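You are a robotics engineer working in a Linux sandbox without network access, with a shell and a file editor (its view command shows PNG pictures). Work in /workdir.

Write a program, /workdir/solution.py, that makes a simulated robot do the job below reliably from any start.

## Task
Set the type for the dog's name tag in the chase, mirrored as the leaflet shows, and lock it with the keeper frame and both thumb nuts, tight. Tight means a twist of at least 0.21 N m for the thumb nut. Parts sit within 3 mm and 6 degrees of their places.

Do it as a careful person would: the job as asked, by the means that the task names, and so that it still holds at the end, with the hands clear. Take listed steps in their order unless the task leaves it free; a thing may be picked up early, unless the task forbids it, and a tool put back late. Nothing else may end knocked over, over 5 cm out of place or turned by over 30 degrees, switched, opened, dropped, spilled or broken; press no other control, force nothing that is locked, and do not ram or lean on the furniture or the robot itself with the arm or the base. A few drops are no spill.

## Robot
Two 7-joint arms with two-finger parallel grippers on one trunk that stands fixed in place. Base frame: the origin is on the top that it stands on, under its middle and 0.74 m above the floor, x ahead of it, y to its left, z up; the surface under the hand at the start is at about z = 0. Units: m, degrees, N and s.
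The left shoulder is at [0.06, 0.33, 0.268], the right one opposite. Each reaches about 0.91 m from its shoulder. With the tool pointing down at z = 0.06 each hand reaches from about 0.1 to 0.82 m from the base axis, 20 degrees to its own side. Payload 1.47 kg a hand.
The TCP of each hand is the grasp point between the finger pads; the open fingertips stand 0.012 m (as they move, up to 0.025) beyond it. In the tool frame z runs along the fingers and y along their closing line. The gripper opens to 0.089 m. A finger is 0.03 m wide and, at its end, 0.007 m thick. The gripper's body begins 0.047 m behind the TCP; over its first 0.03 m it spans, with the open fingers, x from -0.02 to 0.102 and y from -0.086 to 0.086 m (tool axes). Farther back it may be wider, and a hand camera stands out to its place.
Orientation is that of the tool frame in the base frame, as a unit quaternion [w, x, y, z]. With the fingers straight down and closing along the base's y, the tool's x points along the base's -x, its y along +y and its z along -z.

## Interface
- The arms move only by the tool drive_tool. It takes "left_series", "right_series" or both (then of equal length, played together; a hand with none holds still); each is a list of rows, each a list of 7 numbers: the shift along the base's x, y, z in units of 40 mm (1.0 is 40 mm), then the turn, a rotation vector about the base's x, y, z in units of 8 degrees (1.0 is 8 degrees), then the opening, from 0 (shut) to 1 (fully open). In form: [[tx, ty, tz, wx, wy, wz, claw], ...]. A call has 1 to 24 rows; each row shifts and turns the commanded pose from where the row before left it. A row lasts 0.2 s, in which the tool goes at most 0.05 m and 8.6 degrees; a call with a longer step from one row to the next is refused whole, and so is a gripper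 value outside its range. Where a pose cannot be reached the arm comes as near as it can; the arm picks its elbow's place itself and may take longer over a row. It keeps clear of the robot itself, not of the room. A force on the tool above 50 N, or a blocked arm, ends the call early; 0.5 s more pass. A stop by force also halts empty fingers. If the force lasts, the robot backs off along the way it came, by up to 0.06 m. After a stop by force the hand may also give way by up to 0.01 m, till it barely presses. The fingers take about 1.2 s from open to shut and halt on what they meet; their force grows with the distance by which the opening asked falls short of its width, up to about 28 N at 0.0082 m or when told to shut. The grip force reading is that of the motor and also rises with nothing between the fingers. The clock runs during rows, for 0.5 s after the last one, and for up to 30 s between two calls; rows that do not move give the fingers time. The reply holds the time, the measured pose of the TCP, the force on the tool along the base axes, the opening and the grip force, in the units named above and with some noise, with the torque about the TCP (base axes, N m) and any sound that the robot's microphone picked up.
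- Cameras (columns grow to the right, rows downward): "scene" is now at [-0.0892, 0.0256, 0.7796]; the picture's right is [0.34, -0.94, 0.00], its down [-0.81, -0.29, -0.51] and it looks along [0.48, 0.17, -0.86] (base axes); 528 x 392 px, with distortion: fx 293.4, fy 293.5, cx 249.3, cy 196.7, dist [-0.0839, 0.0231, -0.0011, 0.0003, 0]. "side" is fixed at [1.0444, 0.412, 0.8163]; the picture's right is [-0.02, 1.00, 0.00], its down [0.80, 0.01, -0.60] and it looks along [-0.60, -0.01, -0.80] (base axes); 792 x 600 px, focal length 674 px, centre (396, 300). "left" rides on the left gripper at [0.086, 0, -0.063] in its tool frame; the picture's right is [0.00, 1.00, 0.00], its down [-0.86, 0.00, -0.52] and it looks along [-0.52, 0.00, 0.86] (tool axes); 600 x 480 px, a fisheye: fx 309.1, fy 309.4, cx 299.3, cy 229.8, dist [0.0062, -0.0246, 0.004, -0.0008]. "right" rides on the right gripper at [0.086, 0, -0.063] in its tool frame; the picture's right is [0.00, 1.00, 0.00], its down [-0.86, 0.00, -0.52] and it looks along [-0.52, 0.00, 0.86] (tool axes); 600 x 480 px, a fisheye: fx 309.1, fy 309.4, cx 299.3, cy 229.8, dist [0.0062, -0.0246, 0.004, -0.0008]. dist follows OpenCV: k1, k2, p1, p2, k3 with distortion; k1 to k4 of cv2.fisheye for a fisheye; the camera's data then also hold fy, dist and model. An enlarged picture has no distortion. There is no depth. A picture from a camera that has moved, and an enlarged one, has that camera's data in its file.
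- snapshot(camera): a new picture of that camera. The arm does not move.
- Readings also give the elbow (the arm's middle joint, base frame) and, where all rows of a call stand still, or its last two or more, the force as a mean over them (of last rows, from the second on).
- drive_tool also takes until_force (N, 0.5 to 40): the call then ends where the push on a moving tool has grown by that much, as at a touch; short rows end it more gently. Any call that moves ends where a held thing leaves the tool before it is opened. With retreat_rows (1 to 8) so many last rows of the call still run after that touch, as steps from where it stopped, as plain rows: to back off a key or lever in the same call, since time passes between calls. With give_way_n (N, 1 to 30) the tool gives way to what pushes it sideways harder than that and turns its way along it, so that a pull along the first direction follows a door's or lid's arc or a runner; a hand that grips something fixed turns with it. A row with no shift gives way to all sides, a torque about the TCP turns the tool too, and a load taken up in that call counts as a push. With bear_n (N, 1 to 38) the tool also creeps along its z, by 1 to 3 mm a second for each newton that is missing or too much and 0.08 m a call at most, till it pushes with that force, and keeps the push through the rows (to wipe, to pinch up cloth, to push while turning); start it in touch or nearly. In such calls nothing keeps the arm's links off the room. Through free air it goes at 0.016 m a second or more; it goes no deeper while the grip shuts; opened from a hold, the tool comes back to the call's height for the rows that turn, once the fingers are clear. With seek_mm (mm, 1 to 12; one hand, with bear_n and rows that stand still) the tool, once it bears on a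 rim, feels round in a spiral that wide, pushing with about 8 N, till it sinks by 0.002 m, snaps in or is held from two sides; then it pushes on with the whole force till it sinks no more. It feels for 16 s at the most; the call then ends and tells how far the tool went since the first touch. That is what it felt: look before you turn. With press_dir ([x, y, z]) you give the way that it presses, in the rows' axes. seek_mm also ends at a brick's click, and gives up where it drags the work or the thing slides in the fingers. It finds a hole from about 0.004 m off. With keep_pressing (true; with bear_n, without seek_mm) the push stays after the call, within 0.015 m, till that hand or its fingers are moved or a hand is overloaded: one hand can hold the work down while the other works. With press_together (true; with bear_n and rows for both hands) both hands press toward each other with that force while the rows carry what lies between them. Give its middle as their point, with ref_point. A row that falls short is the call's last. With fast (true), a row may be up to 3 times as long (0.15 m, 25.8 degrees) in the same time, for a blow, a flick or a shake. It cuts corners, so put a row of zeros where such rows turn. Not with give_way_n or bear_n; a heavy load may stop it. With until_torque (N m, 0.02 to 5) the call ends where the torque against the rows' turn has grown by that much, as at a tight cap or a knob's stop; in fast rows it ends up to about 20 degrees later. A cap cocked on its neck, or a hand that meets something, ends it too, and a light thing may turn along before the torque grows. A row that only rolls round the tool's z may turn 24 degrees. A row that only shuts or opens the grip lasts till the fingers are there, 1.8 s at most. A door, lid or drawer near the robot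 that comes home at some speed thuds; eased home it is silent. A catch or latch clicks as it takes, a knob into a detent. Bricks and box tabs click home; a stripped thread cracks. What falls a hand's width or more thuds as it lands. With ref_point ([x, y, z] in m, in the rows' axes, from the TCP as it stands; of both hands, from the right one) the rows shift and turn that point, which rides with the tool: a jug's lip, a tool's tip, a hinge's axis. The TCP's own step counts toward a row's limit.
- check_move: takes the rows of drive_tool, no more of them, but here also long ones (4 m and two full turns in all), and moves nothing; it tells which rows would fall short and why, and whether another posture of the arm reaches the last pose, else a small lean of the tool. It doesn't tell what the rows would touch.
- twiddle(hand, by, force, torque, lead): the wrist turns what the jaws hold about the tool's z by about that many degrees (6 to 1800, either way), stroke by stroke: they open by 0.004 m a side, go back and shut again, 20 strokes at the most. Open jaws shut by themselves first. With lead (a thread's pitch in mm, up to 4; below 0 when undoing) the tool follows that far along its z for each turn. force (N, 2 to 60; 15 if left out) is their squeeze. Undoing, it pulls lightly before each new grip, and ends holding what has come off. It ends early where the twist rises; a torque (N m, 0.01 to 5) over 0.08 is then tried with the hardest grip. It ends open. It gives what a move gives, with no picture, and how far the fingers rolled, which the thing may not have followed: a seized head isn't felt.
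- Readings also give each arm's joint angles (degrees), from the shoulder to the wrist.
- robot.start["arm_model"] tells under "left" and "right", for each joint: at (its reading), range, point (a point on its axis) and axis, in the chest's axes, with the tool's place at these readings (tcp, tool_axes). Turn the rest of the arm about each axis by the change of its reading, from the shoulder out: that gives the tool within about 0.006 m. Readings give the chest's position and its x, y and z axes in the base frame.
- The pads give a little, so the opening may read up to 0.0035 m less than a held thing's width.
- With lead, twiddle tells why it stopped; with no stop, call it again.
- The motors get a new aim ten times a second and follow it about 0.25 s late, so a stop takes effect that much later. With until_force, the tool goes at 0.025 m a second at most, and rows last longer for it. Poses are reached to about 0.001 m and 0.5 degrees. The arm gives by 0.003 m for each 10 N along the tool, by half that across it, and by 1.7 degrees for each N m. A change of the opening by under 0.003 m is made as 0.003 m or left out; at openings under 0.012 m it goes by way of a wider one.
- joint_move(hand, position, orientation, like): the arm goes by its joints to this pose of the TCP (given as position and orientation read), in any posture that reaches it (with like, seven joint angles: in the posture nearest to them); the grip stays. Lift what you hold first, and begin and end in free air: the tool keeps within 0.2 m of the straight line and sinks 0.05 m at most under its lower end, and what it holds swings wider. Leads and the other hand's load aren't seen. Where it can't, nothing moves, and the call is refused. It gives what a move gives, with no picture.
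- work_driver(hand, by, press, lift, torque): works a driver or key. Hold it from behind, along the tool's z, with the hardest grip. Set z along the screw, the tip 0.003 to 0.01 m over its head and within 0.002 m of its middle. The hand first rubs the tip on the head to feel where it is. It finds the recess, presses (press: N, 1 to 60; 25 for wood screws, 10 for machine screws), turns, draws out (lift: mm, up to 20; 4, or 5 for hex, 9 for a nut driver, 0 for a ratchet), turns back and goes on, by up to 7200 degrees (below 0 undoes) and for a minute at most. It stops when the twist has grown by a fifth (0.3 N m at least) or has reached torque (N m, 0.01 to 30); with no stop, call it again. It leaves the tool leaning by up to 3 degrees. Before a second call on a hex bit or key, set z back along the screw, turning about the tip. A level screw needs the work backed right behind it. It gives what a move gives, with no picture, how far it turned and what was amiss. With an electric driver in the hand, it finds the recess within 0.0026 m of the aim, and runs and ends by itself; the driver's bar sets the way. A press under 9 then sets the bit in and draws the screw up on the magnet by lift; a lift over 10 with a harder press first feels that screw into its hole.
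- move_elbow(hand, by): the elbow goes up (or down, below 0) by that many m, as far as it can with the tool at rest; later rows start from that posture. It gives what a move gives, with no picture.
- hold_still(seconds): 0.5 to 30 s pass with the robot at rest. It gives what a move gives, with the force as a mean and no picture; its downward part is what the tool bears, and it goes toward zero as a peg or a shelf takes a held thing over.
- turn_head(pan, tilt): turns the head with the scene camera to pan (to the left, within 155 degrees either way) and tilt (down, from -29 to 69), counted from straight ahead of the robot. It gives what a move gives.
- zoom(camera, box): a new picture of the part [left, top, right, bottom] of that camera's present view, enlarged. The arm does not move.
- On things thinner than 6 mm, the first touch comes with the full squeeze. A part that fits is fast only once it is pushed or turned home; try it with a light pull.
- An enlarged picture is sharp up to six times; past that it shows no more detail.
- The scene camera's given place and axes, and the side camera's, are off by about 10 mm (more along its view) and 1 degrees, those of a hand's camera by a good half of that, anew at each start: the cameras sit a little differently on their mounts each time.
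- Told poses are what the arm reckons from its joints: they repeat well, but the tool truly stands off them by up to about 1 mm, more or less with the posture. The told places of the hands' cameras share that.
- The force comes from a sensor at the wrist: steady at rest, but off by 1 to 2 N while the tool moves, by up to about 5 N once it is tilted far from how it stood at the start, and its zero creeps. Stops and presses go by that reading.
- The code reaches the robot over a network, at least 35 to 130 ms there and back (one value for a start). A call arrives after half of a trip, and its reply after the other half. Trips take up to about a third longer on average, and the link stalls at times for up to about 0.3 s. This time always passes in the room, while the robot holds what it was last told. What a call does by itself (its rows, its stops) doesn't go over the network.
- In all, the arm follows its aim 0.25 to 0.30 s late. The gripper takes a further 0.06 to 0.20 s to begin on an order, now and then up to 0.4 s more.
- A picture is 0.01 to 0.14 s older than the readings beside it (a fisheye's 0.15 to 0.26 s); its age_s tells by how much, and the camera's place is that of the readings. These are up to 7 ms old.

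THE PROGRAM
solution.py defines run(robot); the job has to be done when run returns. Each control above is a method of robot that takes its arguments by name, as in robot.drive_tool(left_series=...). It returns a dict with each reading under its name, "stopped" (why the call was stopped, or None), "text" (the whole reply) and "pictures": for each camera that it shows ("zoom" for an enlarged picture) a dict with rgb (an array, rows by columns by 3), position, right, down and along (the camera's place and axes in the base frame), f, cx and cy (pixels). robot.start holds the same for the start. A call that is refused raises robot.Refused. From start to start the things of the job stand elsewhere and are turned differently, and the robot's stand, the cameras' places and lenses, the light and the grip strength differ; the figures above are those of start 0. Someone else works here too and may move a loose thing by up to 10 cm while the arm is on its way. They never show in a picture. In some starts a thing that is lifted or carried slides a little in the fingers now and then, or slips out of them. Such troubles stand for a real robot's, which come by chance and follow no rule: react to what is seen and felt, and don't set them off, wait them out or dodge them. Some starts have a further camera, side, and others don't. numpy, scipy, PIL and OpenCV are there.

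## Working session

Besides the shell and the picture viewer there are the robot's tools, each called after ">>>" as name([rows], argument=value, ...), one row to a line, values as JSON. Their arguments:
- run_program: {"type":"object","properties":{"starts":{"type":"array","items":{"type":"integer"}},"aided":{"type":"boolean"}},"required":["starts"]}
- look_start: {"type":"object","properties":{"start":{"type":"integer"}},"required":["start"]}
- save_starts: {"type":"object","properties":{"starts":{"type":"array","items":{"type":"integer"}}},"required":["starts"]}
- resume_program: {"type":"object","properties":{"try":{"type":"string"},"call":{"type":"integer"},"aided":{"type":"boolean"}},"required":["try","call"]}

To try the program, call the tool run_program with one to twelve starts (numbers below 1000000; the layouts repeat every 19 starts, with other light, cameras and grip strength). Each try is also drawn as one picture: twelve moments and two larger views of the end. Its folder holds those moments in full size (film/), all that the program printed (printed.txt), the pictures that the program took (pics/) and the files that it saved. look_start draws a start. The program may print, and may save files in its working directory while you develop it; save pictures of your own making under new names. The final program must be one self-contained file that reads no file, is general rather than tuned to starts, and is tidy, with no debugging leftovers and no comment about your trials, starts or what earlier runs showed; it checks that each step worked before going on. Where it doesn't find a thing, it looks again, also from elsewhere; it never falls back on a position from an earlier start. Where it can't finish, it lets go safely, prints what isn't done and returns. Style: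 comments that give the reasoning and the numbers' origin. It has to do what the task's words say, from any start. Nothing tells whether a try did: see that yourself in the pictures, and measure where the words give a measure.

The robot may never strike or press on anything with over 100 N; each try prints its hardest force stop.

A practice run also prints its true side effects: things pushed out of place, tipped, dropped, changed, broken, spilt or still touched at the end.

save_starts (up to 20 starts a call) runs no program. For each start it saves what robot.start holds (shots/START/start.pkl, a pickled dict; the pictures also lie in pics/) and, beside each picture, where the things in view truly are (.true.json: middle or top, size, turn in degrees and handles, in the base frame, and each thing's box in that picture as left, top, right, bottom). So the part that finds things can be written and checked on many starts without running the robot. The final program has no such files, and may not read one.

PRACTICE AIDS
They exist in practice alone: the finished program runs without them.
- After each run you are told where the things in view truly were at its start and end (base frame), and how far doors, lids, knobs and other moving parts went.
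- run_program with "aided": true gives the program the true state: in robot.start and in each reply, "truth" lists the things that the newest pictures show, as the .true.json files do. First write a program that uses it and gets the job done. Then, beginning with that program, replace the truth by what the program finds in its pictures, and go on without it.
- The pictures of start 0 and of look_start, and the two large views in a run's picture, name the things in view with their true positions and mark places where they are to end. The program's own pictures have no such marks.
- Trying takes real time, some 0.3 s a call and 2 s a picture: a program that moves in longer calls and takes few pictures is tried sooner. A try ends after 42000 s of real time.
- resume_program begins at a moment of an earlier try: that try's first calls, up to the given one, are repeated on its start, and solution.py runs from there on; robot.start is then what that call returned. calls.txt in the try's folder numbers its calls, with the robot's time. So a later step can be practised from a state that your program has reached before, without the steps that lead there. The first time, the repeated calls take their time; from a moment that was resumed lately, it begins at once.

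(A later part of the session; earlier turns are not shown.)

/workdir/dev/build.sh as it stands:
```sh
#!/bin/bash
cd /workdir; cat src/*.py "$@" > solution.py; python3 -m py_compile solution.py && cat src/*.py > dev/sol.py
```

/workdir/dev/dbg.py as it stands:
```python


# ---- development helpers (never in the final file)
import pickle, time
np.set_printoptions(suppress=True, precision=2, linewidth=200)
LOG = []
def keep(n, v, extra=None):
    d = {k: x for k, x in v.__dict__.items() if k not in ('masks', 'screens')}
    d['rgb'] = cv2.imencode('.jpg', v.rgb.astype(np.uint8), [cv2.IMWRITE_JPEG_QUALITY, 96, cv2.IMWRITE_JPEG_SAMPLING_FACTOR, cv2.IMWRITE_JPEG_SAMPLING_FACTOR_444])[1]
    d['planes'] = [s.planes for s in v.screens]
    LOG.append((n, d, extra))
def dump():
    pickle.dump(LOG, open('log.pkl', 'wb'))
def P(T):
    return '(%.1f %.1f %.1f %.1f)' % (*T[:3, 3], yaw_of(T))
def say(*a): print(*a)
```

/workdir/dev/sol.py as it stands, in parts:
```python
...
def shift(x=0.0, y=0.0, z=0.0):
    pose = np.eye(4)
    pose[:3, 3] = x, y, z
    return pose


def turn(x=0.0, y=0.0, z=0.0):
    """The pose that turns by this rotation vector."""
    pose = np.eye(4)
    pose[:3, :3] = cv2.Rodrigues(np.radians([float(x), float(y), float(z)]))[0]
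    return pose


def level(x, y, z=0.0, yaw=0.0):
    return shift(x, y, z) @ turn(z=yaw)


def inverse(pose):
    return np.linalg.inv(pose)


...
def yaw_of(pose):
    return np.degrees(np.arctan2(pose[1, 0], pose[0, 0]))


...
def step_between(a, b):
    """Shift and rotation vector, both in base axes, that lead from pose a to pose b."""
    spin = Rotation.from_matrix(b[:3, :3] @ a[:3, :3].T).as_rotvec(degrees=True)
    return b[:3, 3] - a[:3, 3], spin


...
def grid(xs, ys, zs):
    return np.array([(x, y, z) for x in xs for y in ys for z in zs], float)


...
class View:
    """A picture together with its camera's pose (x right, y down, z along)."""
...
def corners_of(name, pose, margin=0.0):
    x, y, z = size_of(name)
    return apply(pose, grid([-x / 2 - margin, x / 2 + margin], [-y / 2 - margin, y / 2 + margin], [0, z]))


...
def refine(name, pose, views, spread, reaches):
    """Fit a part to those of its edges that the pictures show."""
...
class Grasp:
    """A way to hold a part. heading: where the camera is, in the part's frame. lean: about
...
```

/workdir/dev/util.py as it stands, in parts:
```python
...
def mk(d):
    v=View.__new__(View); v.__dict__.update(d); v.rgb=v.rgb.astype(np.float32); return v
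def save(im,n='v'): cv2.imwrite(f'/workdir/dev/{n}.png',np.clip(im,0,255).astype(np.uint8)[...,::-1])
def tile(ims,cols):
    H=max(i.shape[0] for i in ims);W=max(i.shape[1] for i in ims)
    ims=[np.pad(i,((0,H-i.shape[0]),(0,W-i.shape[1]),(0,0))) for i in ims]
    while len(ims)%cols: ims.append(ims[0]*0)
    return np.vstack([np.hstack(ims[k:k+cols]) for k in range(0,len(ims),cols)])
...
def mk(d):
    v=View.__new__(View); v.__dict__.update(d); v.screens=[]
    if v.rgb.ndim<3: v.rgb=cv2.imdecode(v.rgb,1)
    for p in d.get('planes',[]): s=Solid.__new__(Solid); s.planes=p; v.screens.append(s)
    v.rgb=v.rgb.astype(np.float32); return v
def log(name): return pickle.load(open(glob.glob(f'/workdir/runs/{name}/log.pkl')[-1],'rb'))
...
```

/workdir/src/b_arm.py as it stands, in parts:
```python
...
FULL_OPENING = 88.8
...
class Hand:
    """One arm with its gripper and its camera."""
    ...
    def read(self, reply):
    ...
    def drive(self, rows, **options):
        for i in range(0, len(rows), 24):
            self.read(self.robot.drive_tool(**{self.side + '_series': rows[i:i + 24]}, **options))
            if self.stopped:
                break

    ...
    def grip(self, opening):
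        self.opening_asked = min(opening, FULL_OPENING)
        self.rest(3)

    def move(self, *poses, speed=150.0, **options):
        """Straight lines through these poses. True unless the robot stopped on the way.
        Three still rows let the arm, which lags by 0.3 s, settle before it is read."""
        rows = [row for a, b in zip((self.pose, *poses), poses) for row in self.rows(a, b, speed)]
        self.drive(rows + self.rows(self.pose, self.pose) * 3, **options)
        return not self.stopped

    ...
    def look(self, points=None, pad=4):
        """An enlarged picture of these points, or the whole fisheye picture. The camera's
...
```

View /workdir/dev/v.png

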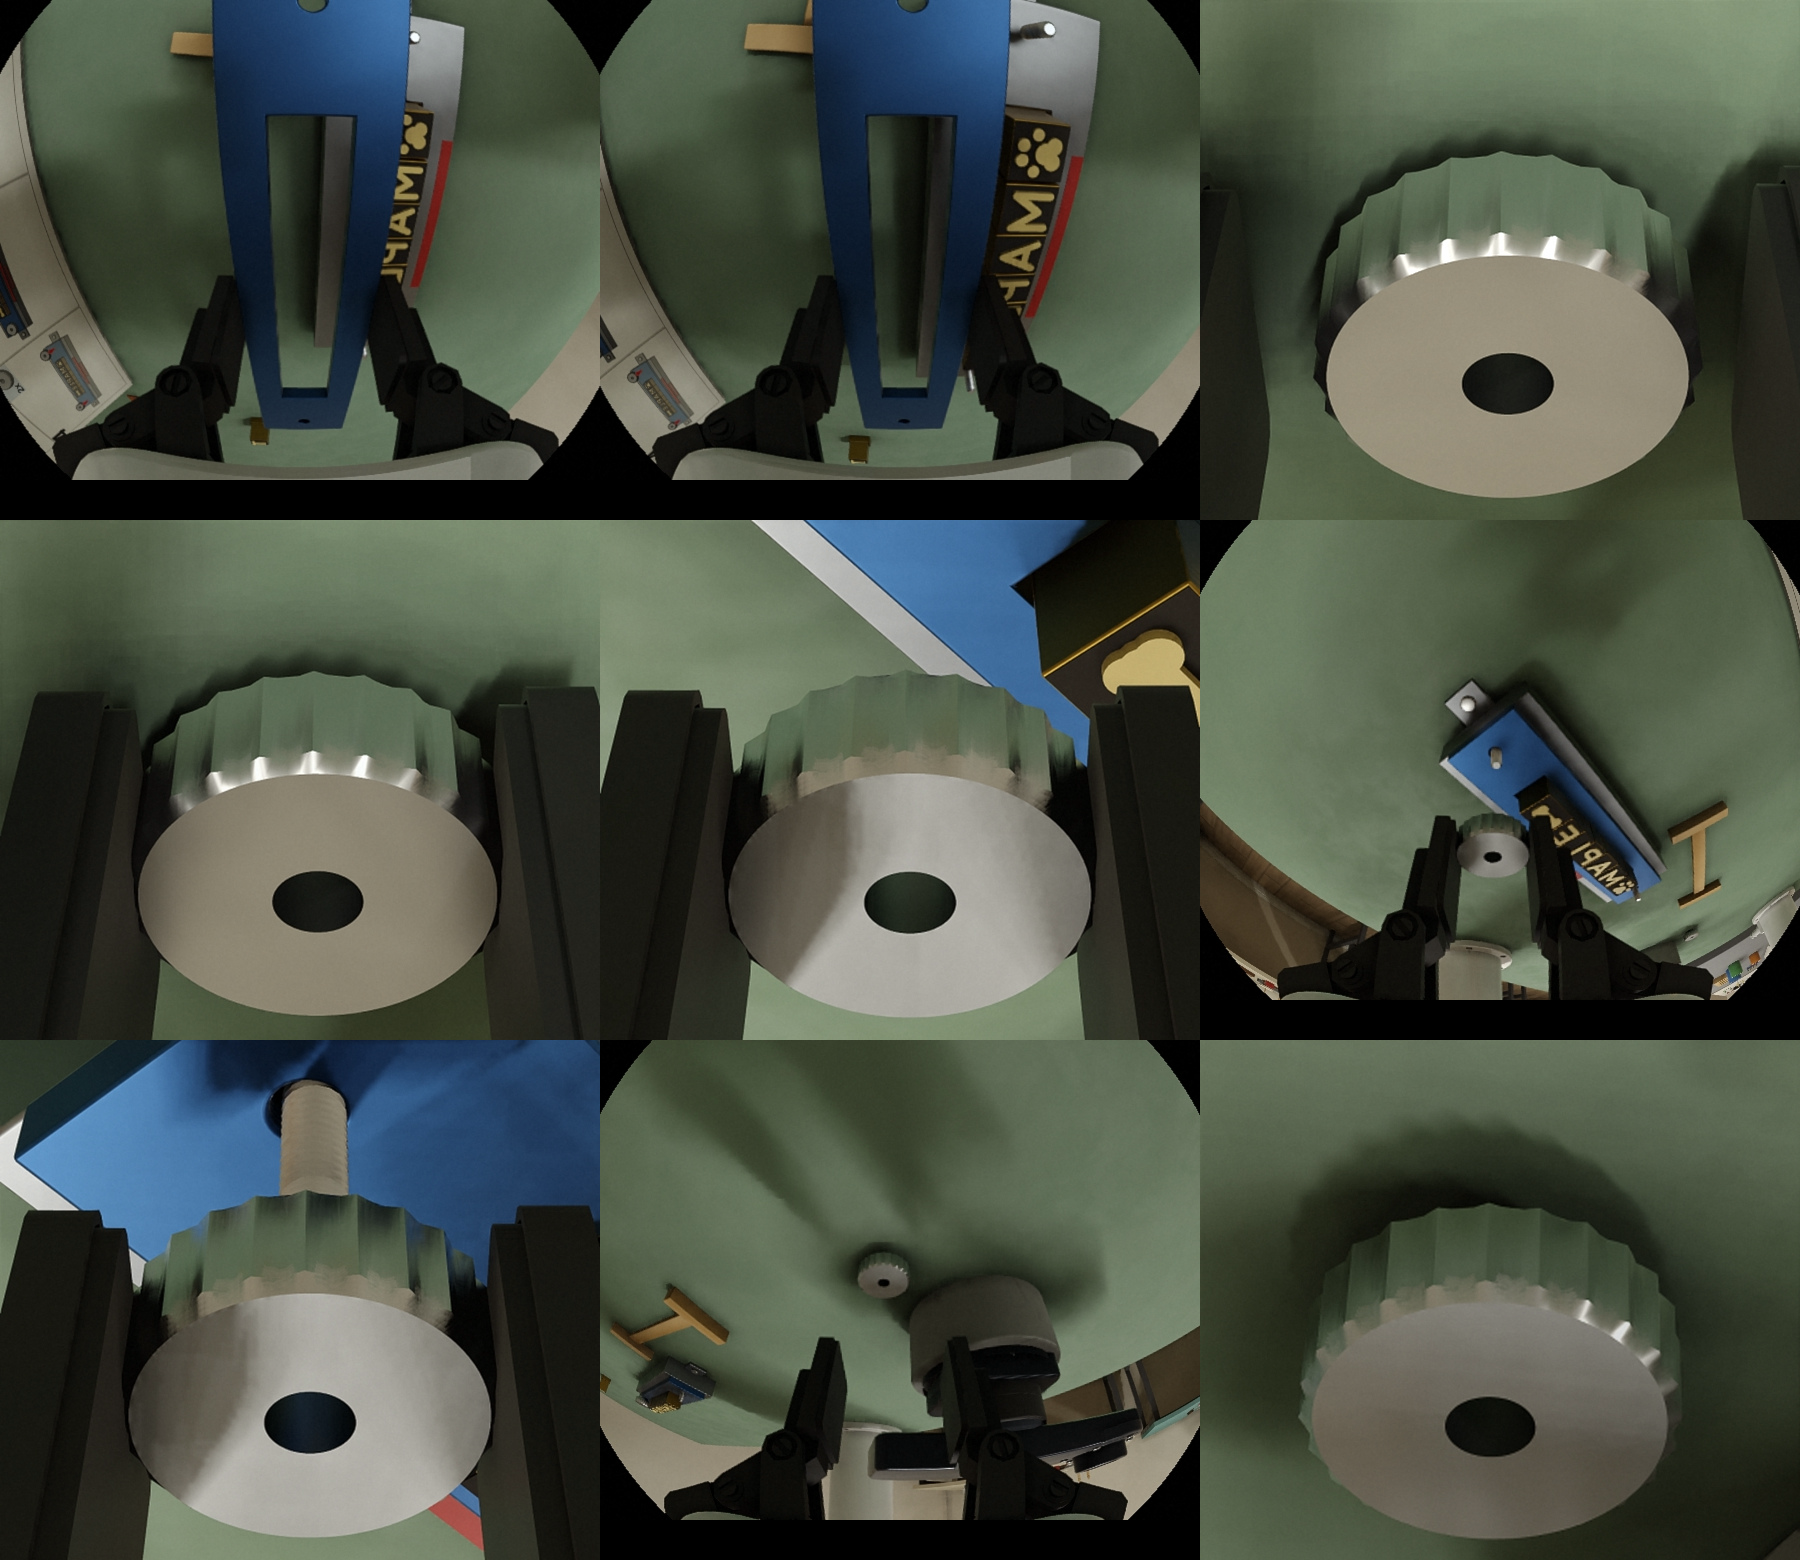

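```bash
cd /workdir
cd dev && python3 - <<'E'
from util import *
L=log('016_start3')
n,d,T=L[81]; v=mk(d); M=inverse(T)@v.pose
np.set_printoptions(precision=5)
pose,share=refine('nut',T@inverse(Grasp('nut',0).tool),[v],[2,2,0,0,0,0],[1.4,.8,.5])
print(M.round(5).tolist(), (inverse(T)@pose).round(3).tolist(), share, pose[:3,3])
pose,share=refine('nut',T@inverse(Grasp('nut',0).tool),[v],[2,2,2,2,2,0],[1.4,.8,.5])
print((inverse(T)@pose).round(3).tolist(), share, pose[:3,3])
open('/workdir/dev/res.py','w').write('''
def resumed(robot, side, mount):
    h=Hand.__new__(Hand); h.robot,h.side=robot,side; h.opening_asked=0; h.read(robot.start)
    h.lens=View(robot.snapshot(camera=side)['pictures'][side]); h.mount=np.array(mount); return h
M3L=%s
'''%M.round(6).tolist())
E
cat > r6.py <<'E'
def run(robot):
    h=resumed(robot,'left',M3L); T0=h.pose.copy(); print(P(T0))
    stud=np.array([432.5,317.3,44.2])
    pts=stud+grid([-9,9],[-9,9],[-16,2])
    for d in [(0,0,40),(0,0,15),(-25,0,5),(0,20,10),(0,-20,10)]:
        h.move(shift(*d)@T0); keep('s',h.look(pts),h.pose)
    h.move(shift(z=30)@T0@turn(z=90)); keep('s',h.look(pts),h.pose)
    h.move(T0)
    for d in [(0,0),(1,0),(2,0),(3,0),(4,0),(2,1),(2,-1),(2,2),(2,-2)]:
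        h.move(shift(*d,-4)@T0); h.move(shift(*d,-14)@T0,speed=5,until_force=3)
        print(d,h.pose[:3,3]-T0[:3,3],h.force,bool(h.stopped)); h.move(shift(*d,-4)@T0)
    dump()
E
cd ..; dev/build.sh dev/dbg.py dev/res.py dev/r6.py
```

```text
[[-0.0047, -0.85362, -0.52091, 91.46208], [0.99995, -0.00859, 0.00504, 2.01001], [-0.00878, -0.52086, 0.85361, -58.2588], [0.0, 0.0, 0.0, 1.0]] [[1.0, -0.0, -0.0, 0.442], [-0.0, -1.0, 0.0, -0.08], [0.0, -0.0, -1.0, 28.763], [0.0, 0.0, 0.0, 1.0]] 0.803030303030303 [430.55363 316.23303  50.63395]
[[1.0, 0.0, 0.009, 1.28], [-0.0, -1.0, 0.0, -0.053], [0.009, -0.0, -1.0, 27.871], [0.0, 0.0, 0.0, 1.0]] 1.0 [431.39962 316.28645  51.5175 ]
```

>>> resume_program(try="016_start3", call=457)

```text
start 3: the program ran to its end; ended at 594 s after 41 calls; force stops 0; side effects: die nut is still touched; picture: runs/017_start3/film.png
truly, at the start (base frame, m): paw block middle [0.453, 0.1, 0.018], turned -123.0 degrees; letter m block middle [0.511, 0.527, 0.018], turned 106.0 degrees; letter a block middle [0.346, 0.352, 0.018], turned -105.0 degrees; letter p block middle [0.434, 0.191, 0.018], turned 139.0 degrees; letter l block middle [0.74, 0.354, 0.018], turned 35.0 degrees; letter e block middle [0.486, 0.453, 0.018], turned 141.0 degrees; bone block middle [0.561, 0.325, 0.018], turned 9.0 degrees; keeper frame middle [0.286, 0.075, 0.016], turned -147.0 degrees; thumb nut middle [0.334, -0.09, 0.007], turned 101.0 degrees; thumb nut middle [0.074, -0.046, 0.007], turned -141.0 degrees; leaflet middle [0.629, 0.022, 0.133], turned -136.0 degrees; frame rest middle [0.286, 0.075, 0.006], turned -147.0 degrees; letter t block middle [0.646, 0.396, 0.018], turned -133.0 degrees
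truly, at the end (base frame, m): paw block middle [0.322, 0.206, 0.03], turned -134.0 degrees; letter m block middle [0.338, 0.222, 0.03], turned -135.0 degrees; letter a block middle [0.352, 0.236, 0.03], turned -135.0 degrees; letter p block middle [0.365, 0.249, 0.03], turned -135.0 degrees; letter l block middle [0.376, 0.26, 0.03], turned -135.0 degrees; letter e block middle [0.386, 0.271, 0.03], turned -135.0 degrees; bone block middle [0.401, 0.285, 0.03], turned -135.0 degrees; keeper frame middle [0.362, 0.246, 0.026], turned 45.0 degrees; thumb nut middle [0.434, 0.314, 0.05], turned -54.0 degrees; thumb nut middle [0.074, -0.046, 0.007], turned -141.0 degrees; letter t block middle [0.646, 0.396, 0.018], turned -133.0 degrees; frame rest middle [0.286, 0.075, 0.006], turned -147.0 degrees; leaflet middle [0.629, 0.022, 0.133], turned -136.0 degrees; leather name tag middle [0.8, 0.317, 0.002], turned -129.0 degrees
(429.8 316.2 79.7 5.4)
(0, 0) [  0.8  -0.1 -13.5] [ 0.72 -0.54 -1.18] True
(1, 0) [ 0.5 -0.1 -9.9] [-0.5 -0.5 -0.5] True
(2, 0) [ 1.6 -0.2 -5.4] [ 0.  -0.3 -0.9] True
(3, 0) [ 2.8  0.1 -4.2] [-0.3 -0.1 -0.8] True
(4, 0) [ 3.8  0.4 -4.5] [-0.2 -0.4 -0.4] True
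(2, 1) [ 2.   1.2 -4.4] [-0.6 -1.2  0.4] True
(2, -1) [ 2.4 -0.7 -4.8] [-0.4  0.3 -0.1] True
(2, 2) [ 2.2  1.4 -4.4] [ 0.1 -0.5 -0.1] True
(2, -2) [ 2.2 -2.  -4.1] [ 0.4  0.1 -0.2] True
```

```bash
cd /workdir/dev && cat > t.py <<'E'
from util import *
L=log('017_start3')
ims=[]
for n,d,T in L:
    v=mk(d); print(P(T),v.focal)
    ims.append(cv2.resize(v.rgb,(500,int(500*v.rgb.shape[0]/v.rgb.shape[1])))[:600])
save(tile(ims,3))
E
python3 t.py; cat ../runs/017_start3/calls.txt | tail -42| paste - - - -
```

```text
(429.9 316.6 119.6 5.4) [2238.2 2238.2]
(429.5 315.8 94.5 5.4) [2238.2 2238.2]
(405.4 316.4 84.5 5.4) [2238.2 2238.2]
(430.3 336.4 89.8 5.4) [2238.2 2238.2]
(429.5 295.7 89.4 5.4) [2238.2 2238.2]
(429.5 316.5 110.5 -84.6) [2238.2 2238.2]
457 534.5 s drive_tool	458 534.8 s snapshot	459 536.5 s drive_tool	460 536.6 s zoom
461 538.2 s drive_tool	462 538.3 s zoom	463 539.8 s drive_tool	464 539.9 s zoom
465 541.6 s drive_tool	466 541.8 s zoom	467 543.5 s drive_tool	468 543.6 s zoom
469 547.5 s drive_tool	470 547.6 s zoom	471 551.6 s drive_tool	472 553.0 s drive_tool
473 556.5 s drive_tool	474 557.9 s drive_tool	475 559.4 s drive_tool	476 561.8 s drive_tool
477 563.2 s drive_tool	478 564.7 s drive_tool	479 565.9 s drive_tool	480 567.4 s drive_tool
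481 568.9 s drive_tool	482 570.3 s drive_tool	483 571.8 s drive_tool	484 573.2 s drive_tool
485 574.6 s drive_tool	486 576.2 s drive_tool	487 577.6 s drive_tool	488 578.9 s drive_tool
489 580.4 s drive_tool	490 581.9 s drive_tool	491 583.4 s drive_tool	492 584.8 s drive_tool
493 586.3 s drive_tool	494 587.7 s drive_tool	495 589.1 s drive_tool	496 590.7 s drive_tool
497 592.0 s drive_tool	498 593.5 s drive_tool		
```

View /workdir/dev/v.png

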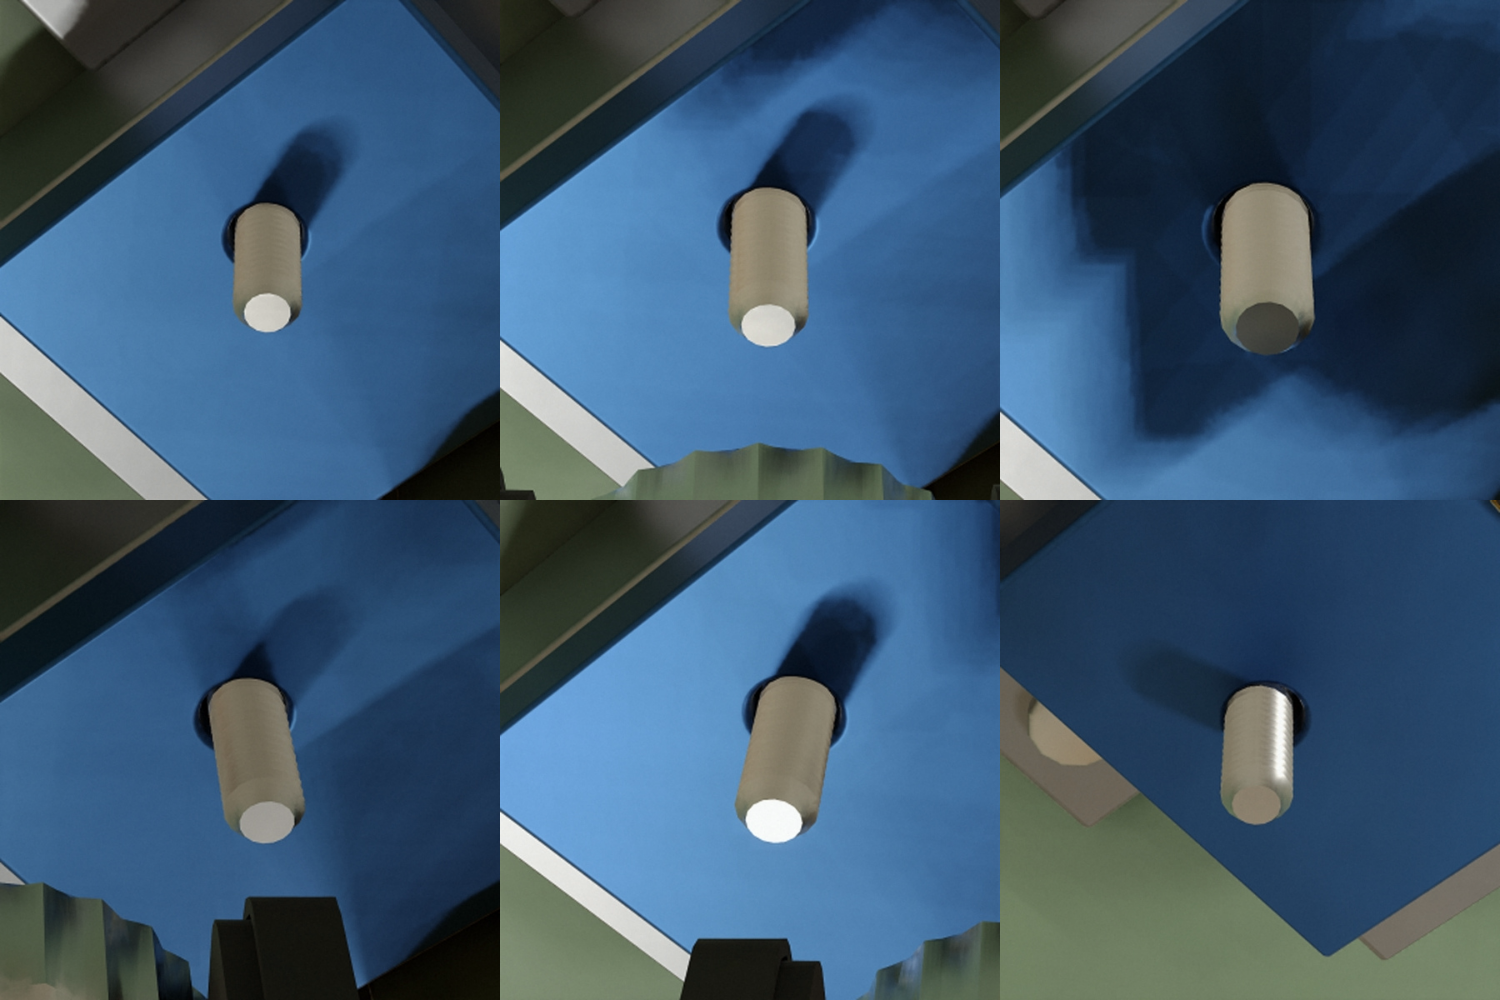

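```bash
cd /workdir/dev && cat > r6.py <<'E'
def run(robot):
    h=resumed(robot,'left',M3L); T0=h.pose.copy(); print(P(T0))
    held=inverse(Grasp('nut',0).tool)
    def nut():
        p=h.pose@held; v=h.look(corners_of('nut',p,6)); keep('n',v,h.pose)
        q,s=refine('nut',p,[v],[2,2,2,2,2,0],[2.5,1.4,.8,.5]); return P(inverse(p)@q),round(s,2),P(q)
    for d in [(10,0,20),(0,10,10),(0,0,0)]:
        T=shift(*d)@T0; out=[]
        for k in range(3):
            h.move(T); out.append(np.r_[step_between(T,h.pose)].round(1).tolist())
        print(out)
    print(nut())
    h.move(shift(0,0,-18)@T0,speed=5,until_force=3); print(h.pose[:3,3]-T0[:3,3],h.force,h.torque,bool(h.stopped),nut())
    for k in range(4):
        r=h.read(robot.twiddle(hand='left',by=720,lead=1.0,torque=0.3))
        print(r['time_s'],h.pose[:3,3]-T0[:3,3],h.force,h.torque,h.opening,h.joints[6],r['text'].split('head pan')[1][20:],nut())
    print(r['text'])
    dump()
E
cd ..; dev/build.sh dev/dbg.py dev/res.py dev/r6.py
```

```text
(no output)
```

>>> resume_program(try="016_start3", call=457)

```text
start 3: the program ran to its end; ended at 738 s after 21 calls; force stops 0; side effects: none; picture: runs/018_start3/film.png
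truly, at the start (base frame, m): paw block middle [0.453, 0.1, 0.018], turned -123.0 degrees; letter m block middle [0.511, 0.527, 0.018], turned 106.0 degrees; letter a block middle [0.346, 0.352, 0.018], turned -105.0 degrees; letter p block middle [0.434, 0.191, 0.018], turned 139.0 degrees; letter l block middle [0.74, 0.354, 0.018], turned 35.0 degrees; letter e block middle [0.486, 0.453, 0.018], turned 141.0 degrees; bone block middle [0.561, 0.325, 0.018], turned 9.0 degrees; keeper frame middle [0.286, 0.075, 0.016], turned -147.0 degrees; thumb nut middle [0.334, -0.09, 0.007], turned 101.0 degrees; thumb nut middle [0.074, -0.046, 0.007], turned -141.0 degrees; leaflet middle [0.629, 0.022, 0.133], turned -136.0 degrees; frame rest middle [0.286, 0.075, 0.006], turned -147.0 degrees; letter t block middle [0.646, 0.396, 0.018], turned -133.0 degrees
truly, at the end (base frame, m): paw block middle [0.322, 0.206, 0.03], turned -135.0 degrees; letter m block middle [0.337, 0.221, 0.03], turned -135.0 degrees; letter a block middle [0.351, 0.235, 0.03], turned -135.0 degrees; letter p block middle [0.364, 0.248, 0.03], turned -135.0 degrees; letter l block middle [0.375, 0.259, 0.03], turned -135.0 degrees; letter e block middle [0.386, 0.27, 0.03], turned -135.0 degrees; bone block middle [0.4, 0.284, 0.03], turned -135.0 degrees; keeper frame middle [0.362, 0.246, 0.026], turned 45.0 degrees; thumb nut middle [0.432, 0.316, 0.037], turned -59.0 degrees; thumb nut middle [0.074, -0.046, 0.007], turned -141.0 degrees; letter t block middle [0.646, 0.396, 0.018], turned -133.0 degrees; frame rest middle [0.286, 0.075, 0.006], turned -147.0 degrees; leaflet middle [0.629, 0.022, 0.133], turned -136.0 degrees; leather name tag middle [0.8, 0.317, 0.002], turned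 -129.0 degrees
(429.8 316.2 79.7 5.4)
[[0.3, 0.4, -0.1, 0.0, 0.0, 0.0], [0.3, 0.4, -0.1, 0.0, 0.0, 0.0], [-0.3, -0.4, -0.2, 0.0, 0.0, 0.0]]
[[0.0, -0.2, 0.0, 0.0, 0.0, 0.0], [0.0, -0.2, 0.0, 0.0, 0.0, 0.0], [0.0, -0.2, 0.0, 0.0, 0.0, 0.0]]
[[-0.2, 0.3, 0.2, 0.0, 0.0, 0.0], [-0.1, 0.3, 0.3, 0.0, 0.0, 0.0], [0.4, -0.2, -0.7, 0.0, 0.0, 0.0]]
('(1.1 0.0 0.7 0.0)', np.float64(0.99), '(431.1 316.0 50.9 5.4)')
[  0.9  -0.2 -13.7] [ 0.2 -0.2 -0.6] [0.08 0.04 0.01] True ('(1.4 0.0 0.4 -0.0)', np.float64(1.0), '(431.8 316.1 37.6 5.4)')
603.4 [  3.1   0.3 -15.2] [ 0.17 -0.35 -0.59] [ 0.03  0.02 -0.01] 42.0 5.6 
fingers rolled: 720.0
strokes: 6 ('(-0.4 0.1 -0.1 -0.0)', np.float64(1.0), '(432.0 316.2 35.7 4.9)')
655.5 [  3.3   0.6 -18.1] [ 0.36 -0.31 -0.89] [0.07 0.04 0.01] 41.6 3.5 
fingers rolled: 720.0
strokes: 6 ('(-0.8 0.3 1.0 -0.0)', np.float64(1.0), '(431.9 316.2 33.9 4.7)')
723.9 [  3.1   0.8 -20.5] [ 0.31 -0.24 -0.81] [0.02 0.05 0.  ] 88.7 3.0 
fingers rolled: 720.0
strokes: 6 ('(-0.5 -0.1 1.2 -0.0)', np.float64(1.0), '(432.0 316.2 31.7 4.1)')
737.7 [  2.9   0.4 -20.6] [ 0.22 -0.07 -0.84] [0.   0.05 0.  ] 41.6 -14.8 
fingers rolled: 10.0
strokes: 2
stopped: the twist at the wrist rose to the torque asked for ('(-0.4 0.2 1.4 -0.0)', np.float64(1.0), '(432.0 316.4 31.7 -15.0)')
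time_s: 737.7
left_position: [0.4327, 0.3166, 0.0591]
left_orientation: [0.01, 0.991, -0.13, -0.006]
left_ft_force: [0.3, -0.1, -0.8]
left_mean force: [0.22, -0.07, -0.84]
left_torque: [0.0, 0.05, 0.0]
left_grip_width: 0.0416
left_grip_force: 0.0
left_joint angles: [1.4, 0.9, 0.3, 148.1, 1.9, 31.8, -14.8]
left_elbow: [0.1171, 0.3282, 0.56]
right_position: [0.3139, -0.2379, 0.5994]
right_orientation: [0.002, 0.984, 0.175, 0.0]
right_ft_force: [0.0, 0.3, 0.3]
right_mean force: [0.14, 0.27, 0.27]
right_torque: [-0.05, 0.02, 0.02]
right_grip_width: 0.0616
right_grip_force: 0.1
right_joint angles: [18.8, -13.2, 0.8, 62.7, 0.0, 130.6, -0.5]
right_elbow: [0.0448, -0.3338, 0.5651]
chest position: [0.0001, -0.0002, 0.268]
chest axes: [[1.0, 0.0, 0.0], [0.0, 1.0, 0.0], [0.0, 0.0, 1.0]]
head pan, tilt: [35.0, 68.8]
fingers rolled: 10.0
strokes: 2
stopped: the twist at the wrist rose to the torque asked for
```

```bash
cd /workdir
cd dev && cat > r6.py <<'E'
def run(robot):
    h=resumed(robot,'left',M3L); T0=h.pose.copy(); print(P(T0))
    held=inverse(Grasp('nut',0).tool)
    def nut():
        p=h.pose@held; v=h.look(corners_of('nut',p,6)); keep('n',v,h.pose)
        q,s=refine('nut',p,[v],[2,2,2,2,2,0],[2.5,1.4,.8,.5]); return q
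    def roll(a,rate=23,dz=0,**o):
        n=int(abs(a)/rate)+1; ax=h.pose[:3,2]
        rows=[[*(float(v) for v in ax*dz/n/40),*(float(v) for v in ax*a/n/8),h.opening_asked/FULL_OPENING]]*n
        h.drive(rows+h.rows(h.pose,h.pose)*2,**o)
    def st(): return (h.pose[:3,3]-T0[:3,3]).round(1),h.force,h.torque[2],h.joints[6],h.stopped and h.stopped[:70]
    h.move(shift(0.6,0,-18)@T0,speed=5,until_force=3); print(*st(),P(nut()))
    try: roll(160-h.joints[6],dz=.5,until_torque=0.1)
    except robot.Refused as e: print('refused',e); roll(160-h.joints[6],until_torque=0.1)
    print(*st())
    for k in range(6):
        h.grip(33); q=nut(); h.move(level(*q[:3,3],yaw_of(h.pose))@Grasp('nut',0).tool)
        roll(-160-h.joints[6]); a=st()
        h.grip(0); b=st(); roll(320,until_torque=0.1); print(P(q),'|',*a[:2],'|',*b[:2],'|',*st())
        if h.stopped: break
    h.grip(33); print(P(nut())); roll(-h.joints[6])
    for tq in (0.3,):
        r=h.read(robot.twiddle(hand='left',by=720,lead=1.0,torque=tq)); h.opening_asked=h.opening
        print(r['time_s'],*st(),h.opening,r['text'].split('head pan')[1][20:],P(nut()))
    h.grip(0); out=[]
    for k in range(14):
        h.drive([[0,0,0,0,0,1.5/8,0]]); out.append((h.joints[6],h.torque[2]))
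    print(np.array(out).T)
    out=[]
    for k in range(30):
        r=h.read(robot.drive_tool(left_series=[[0,0,0,0,0,-2/8,0]])); out.append((h.joints[6],h.torque[2]))
        if 'crack' in r['text']: print('crack',k)
    print(np.array(out).T); h.grip(33)
    dump()
E
cd ..; dev/build.sh dev/dbg.py dev/res.py dev/r6.py
```

```text
(no output)
```

>>> resume_program(try="016_start3", call=457)

```text
start 3: the program ran to its end; ended at 696 s after 91 calls; force stops 0; side effects: none; picture: runs/019_start3/film.png
truly, at the start (base frame, m): paw block middle [0.453, 0.1, 0.018], turned -123.0 degrees; letter m block middle [0.511, 0.527, 0.018], turned 106.0 degrees; letter a block middle [0.346, 0.352, 0.018], turned -105.0 degrees; letter p block middle [0.434, 0.191, 0.018], turned 139.0 degrees; letter l block middle [0.74, 0.354, 0.018], turned 35.0 degrees; letter e block middle [0.486, 0.453, 0.018], turned 141.0 degrees; bone block middle [0.561, 0.325, 0.018], turned 9.0 degrees; keeper frame middle [0.286, 0.075, 0.016], turned -147.0 degrees; thumb nut middle [0.334, -0.09, 0.007], turned 101.0 degrees; thumb nut middle [0.074, -0.046, 0.007], turned -141.0 degrees; leaflet middle [0.629, 0.022, 0.133], turned -136.0 degrees; frame rest middle [0.286, 0.075, 0.006], turned -147.0 degrees; letter t block middle [0.646, 0.396, 0.018], turned -133.0 degrees
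truly, at the end (base frame, m): paw block middle [0.322, 0.206, 0.03], turned -134.0 degrees; letter m block middle [0.338, 0.222, 0.03], turned -135.0 degrees; letter a block middle [0.352, 0.236, 0.03], turned -135.0 degrees; letter p block middle [0.365, 0.249, 0.03], turned -135.0 degrees; letter l block middle [0.376, 0.26, 0.03], turned -135.0 degrees; letter e block middle [0.386, 0.271, 0.03], turned -135.0 degrees; bone block middle [0.401, 0.285, 0.03], turned -135.0 degrees; keeper frame middle [0.362, 0.246, 0.026], turned 45.0 degrees; thumb nut middle [0.432, 0.316, 0.04], turned 14.0 degrees; thumb nut middle [0.074, -0.046, 0.007], turned -141.0 degrees; letter t block middle [0.646, 0.396, 0.018], turned -133.0 degrees; frame rest middle [0.286, 0.075, 0.006], turned -147.0 degrees; leaflet middle [0.629, 0.022, 0.133], turned -136.0 degrees; leather name tag middle [0.8, 0.317, 0.002], turned -129.0 degrees
(429.8 316.2 79.7 5.4)
[  0.6   0.  -13.8] [ 0.2 -0.6 -0.5] 0.0 7.1 stopped in row 17 (left hand): the force on the tool changed by as muc (431.6 316.2 37.5 5.4)
[  4.7   1.1 -13.9] [ 8.92  1.75 -5.32] 0.02 -146.0 None
(433.5 316.6 37.3 -147.8) | [  0.   -0.6 -14.2] [-0.22 -0.49 -0.51] | [  1.5  -1.6 -13.6] [ 1.64 -2.18 -0.69] | [  0.6   2.4 -13.6] [1.5 4.  1.4] -0.02 -175.5 None
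(432.5 315.9 36.3 128.0) | [  1.5  -2.4 -14.9] [-0.1 -0.2 -0.7] | [  3.3  -1.  -14.6] [ 3.53  1.13 -0.44] | [  3.3  -1.  -14.6] [ 4.6  1.5 -0.1] -0.01 -175.4 None
(432.6 315.9 36.3 128.3) | [  0.9  -2.9 -14.6] [ 0.3 -0.8 -0.7] | [  3.3  -1.2 -14.3] [ 4.25  1.08 -0.7 ] | [  3.3  -1.2 -14.3] [ 5.6  1.6 -0.7] -0.01 -175.3 None
(432.6 315.7 36.5 128.0) | [  0.2  -2.  -15.4] [ 0.1 -0.7 -0.5] | [  2.4  -0.3 -15.4] [ 4.2   1.46 -0.44] | [  2.4  -0.3 -15.4] [ 5.5  2.1 -0.2] 0.0 -175.4 None
(432.3 315.7 36.3 128.0) | [  0.2  -1.8 -14.4] [ 0.1 -0.6 -0.7] | [  2.3  -0.2 -14.2] [ 4.56  1.41 -0.49] | [  2.3  -0.2 -14.2] [ 5.5  1.8 -0.3] 0.0 -175.7 None
(432.2 315.8 36.3 127.8) | [  1.   -2.7 -15.4] [ 0.  -0.4 -0.3] | [  3.   -0.9 -14.9] [ 5.54  2.   -0.48] | [  3.   -0.9 -14.9] [ 6.8  2.6 -0.4] -0.01 -175.3 None
(432.5 315.9 36.2 128.0)
653.0 [  2.    0.7 -16.6] [ 0.37  0.02 -0.56] 0.0 -19.4 None 41.2 
fingers rolled: 720.0
strokes: 6 (431.9 317.2 34.6 -51.9)
[[-18.6  -17.3  -16.2  -14.9  -13.8  -12.5  -11.5  -10.2   -9.5   -8.1   -6.9   -5.8   -4.7   -3.8 ]
 [ -0.03  -0.01  -0.03  -0.03  -0.02  -0.03  -0.03  -0.03  -0.03  -0.03  -0.02  -0.03  -0.03  -0.04]]
[[ -4.9   -6.6   -8.3   -9.6  -11.4  -12.9  -14.4  -16.   -17.7  -19.3  -21.   -22.4  -24.   -25.7  -27.4  -29.1  -30.5  -32.4  -33.8  -35.2  -36.8  -38.5  -40.   -41.9  -43.7  -45.3  -47.   -48.7
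  -50.3  -52.1 ]
 [  0.01   0.01   0.02   0.02   0.03   0.02   0.02   0.     0.02   0.02   0.02   0.02   0.02   0.01   0.02   0.02   0.02   0.02   0.03   0.03   0.02   0.03   0.02   0.01   0.02   0.02   0.01   0.01
    0.02   0.02]]
```

```bash
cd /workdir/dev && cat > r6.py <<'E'
def run(robot):
    h=resumed(robot,'left',M3L); T0=h.pose.copy(); print(P(T0))
    held=inverse(Grasp('nut',0).tool)
    def nut():
        p=h.pose@held; v=h.look(corners_of('nut',p,6)); keep('n',v,h.pose)
        q,s=refine('nut',p,[v],[2,2,2,2,2,0],[2.5,1.4,.8,.5]); return q
    def roll(a,rate=23,dz=0,**o):
        n=int(abs(a)/rate)+1; ax=np.array([0,0,-1.])
        rows=[[*(float(v) for v in ax*dz/n/40),*(float(v) for v in ax*a/n/8),h.opening_asked/FULL_OPENING]]*n
        h.drive(rows+h.rows(h.pose,h.pose)*2,**o)
    def st(): return (h.pose[:3,3]-T0[:3,3]).round(1),h.force.round(1),h.torque[2],h.joints[6],h.stopped and h.stopped[:40]
    h.move(shift(0.6,0,-18)@T0,speed=5,until_force=3); print(*st(),P(nut()))
    roll(160+h.joints[6],dz=.5,until_torque=0.1)
    print(*st())
    for k in range(9):
        h.grip(34); roll(h.joints[6]-160); q=nut(); h.move(level(*q[:3,3],yaw_of(h.pose))@Grasp('nut',0).tool)
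        a=st(); h.grip(0); b=st(); 
        slow=q[2,3]<32.9
        roll(100 if slow else 320,rate=5 if slow else 23,dz=.28 if slow else .89,until_torque=0.1,**({'give_way_n':2} if k==2 else {})); print(P(q),'|',*a[:2],'|',*b[:2],'|',*st())
        while slow and not h.stopped and h.joints[6]>-60: roll(100,rate=5,dz=.28,until_torque=0.1); print(*st())
        if h.stopped: print(h.stopped); break
    out=[]
    for k in range(16):
        r=h.read(robot.drive_tool(left_series=[[0,0,0,0,0,-1.5/8,0]])); out.append((h.joints[6],h.torque[2]))
        if 'crack' in r['text']: print('crack',k)
    print(np.array(out).T); print(P(nut()))
    out=[]
    for k in range(14):
        h.drive([[0,0,0,0,0,1.5/8,0]]); out.append((h.joints[6],h.torque[2]))
    print(np.array(out).T); h.grip(33)
    dump()
E
cd ..; dev/build.sh dev/dbg.py dev/res.py dev/r6.py
```

```text
(no output)
```

>>> resume_program(try="016_start3", call=457)

```text
start 3: the program ran to its end; ended at 678 s after 80 calls; force stops 0; side effects: none; picture: runs/020_start3/film.png
truly, at the start (base frame, m): paw block middle [0.453, 0.1, 0.018], turned -123.0 degrees; letter m block middle [0.511, 0.527, 0.018], turned 106.0 degrees; letter a block middle [0.346, 0.352, 0.018], turned -105.0 degrees; letter p block middle [0.434, 0.191, 0.018], turned 139.0 degrees; letter l block middle [0.74, 0.354, 0.018], turned 35.0 degrees; letter e block middle [0.486, 0.453, 0.018], turned 141.0 degrees; bone block middle [0.561, 0.325, 0.018], turned 9.0 degrees; keeper frame middle [0.286, 0.075, 0.016], turned -147.0 degrees; thumb nut middle [0.334, -0.09, 0.007], turned 101.0 degrees; thumb nut middle [0.074, -0.046, 0.007], turned -141.0 degrees; leaflet middle [0.629, 0.022, 0.133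], turned -136.0 degrees; frame rest middle [0.286, 0.075, 0.006], turned -147.0 degrees; letter t block middle [0.646, 0.396, 0.018], turned -133.0 degrees
truly, at the end (base frame, m): paw block middle [0.322, 0.206, 0.03], turned -134.0 degrees; letter m block middle [0.338, 0.222, 0.03], turned -135.0 degrees; letter a block middle [0.352, 0.236, 0.03], turned -135.0 degrees; letter p block middle [0.365, 0.249, 0.03], turned -135.0 degrees; letter l block middle [0.376, 0.26, 0.03], turned -135.0 degrees; letter e block middle [0.386, 0.271, 0.03], turned -135.0 degrees; bone block middle [0.401, 0.285, 0.03], turned -135.0 degrees; keeper frame middle [0.362, 0.246, 0.026], turned 45.0 degrees; thumb nut middle [0.432, 0.316, 0.037], turned -46.0 degrees; thumb nut middle [0.074, -0.046, 0.007], turned -141.0 degrees; letter t block middle [0.646, 0.396, 0.018], turned -133.0 degrees; frame rest middle [0.286, 0.075, 0.006], turned -147.0 degrees; leaflet middle [0.629, 0.022, 0.133], turned -136.0 degrees; leather name tag middle [0.8, 0.317, 0.002], turned -129.0 degrees
(429.8 316.2 79.7 5.4)
[  0.6   0.  -13.8] [ 0.2 -0.6 -0.5] 0.0 7.1 stopped in row 17 (left hand): the force (431.6 316.2 37.5 5.4)
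[  4.6   0.5 -14. ] [ 7.7 -0.7 -5.2] 0.02 -159.0 None
(433.3 315.8 37.2 157.4) | [  3.3  -0.6 -13.5] [-0.  -0.4 -0.5] | [  3.4  -0.1 -13.4] [ 0.4  1.  -0.3] | [  3.3   0.  -14.4] [-2.8  2.3  2.8] 0.02 -160.7 None
(433.3 315.8 36.5 158.1) | [  3.4  -0.7 -14.8] [-0.2 -0.3 -0.6] | [  3.6  -0.3 -14.7] [-0.   0.1 -0.3] | [  3.6   0.1 -16. ] [-1.   0.9 -0.3] -0.02 -159.8 None
(433.3 315.8 35.2 158.1) | [  3.4  -0.3 -15.2] [-0.2 -0.6 -0.6] | [  3.5  -0.2 -15.2] [-0.1 -0.3 -0.5] | [  3.1   0.1 -16.2] [ 0.5 -0.4 -0.5] -0.04 -160.0 None
(433.2 315.8 34.6 157.7) | [  2.7  -0.1 -15.9] [-0.1 -0.3 -0.5] | [  3.3  -0.2 -16.4] [ 0.2 -0.3 -0.6] | [  3.4   0.  -17.1] [-1.6 -0.1  2.2] -0.03 -160.0 None
(433.1 315.8 33.7 157.7) | [  3.4  -0.6 -17.7] [ 0.1 -0.4 -0.4] | [  3.5  -0.4 -17.7] [ 0.3 -0.1 -0.3] | [  3.8   0.4 -18.5] [ 0.   0.1 -0.5] -0.03 -160.3 None
(433.6 316.0 32.8 158.2) | [  3.2  -0.1 -18. ] [ 0.2 -0.5 -0.5] | [  3.2  -0.1 -18. ] [ 0.2 -0.4 -0.4] | [  2.5  -0.4 -18.4] [-1.8 -2.1  0.6] 0.02 59.6 None
[  2.5   0.5 -18.7] [-3.2 -0.8 -0.7] 0.01 -39.8 None
[  3.2   0.2 -19. ] [ 0.6 -0.1 -0.6] -0.03 -139.5 None
(433.5 315.8 31.8 157.5) | [  3.5  -0.1 -18.9] [ 0.3 -0.4 -0.6] | [  3.4  -0.3 -18.9] [-0.  -0.9 -0.4] | [  2.8   0.1 -19.3] [ 0.6  0.4 -0.7] -0.02 67.2 stopped in row 22 (left hand): the torqu
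stopped in row 22 (left hand): the torque grew by the amount asked; the commanded pose is now the measured one
[[65.8  64.2  62.9  61.3  59.8  58.6  57.2  55.8  54.3  52.9  51.4  49.9  47.7  46.2  45.4  43.7 ]
 [ 0.    0.02  0.05  0.07  0.08  0.12  0.09  0.13  0.2   0.21  0.22  0.24  0.22  0.32  0.36  0.34]]
(431.9 315.5 31.6 41.3)
[[44.7  45.7  47.1  48.4  49.9  51.4  52.9  54.7  56.2  57.6  59.3  60.9  62.4  63.9 ]
 [ 0.08 -0.05 -0.09 -0.19 -0.22 -0.3  -0.23 -0.19 -0.15 -0.17 -0.09 -0.08 -0.03 -0.02]]
```

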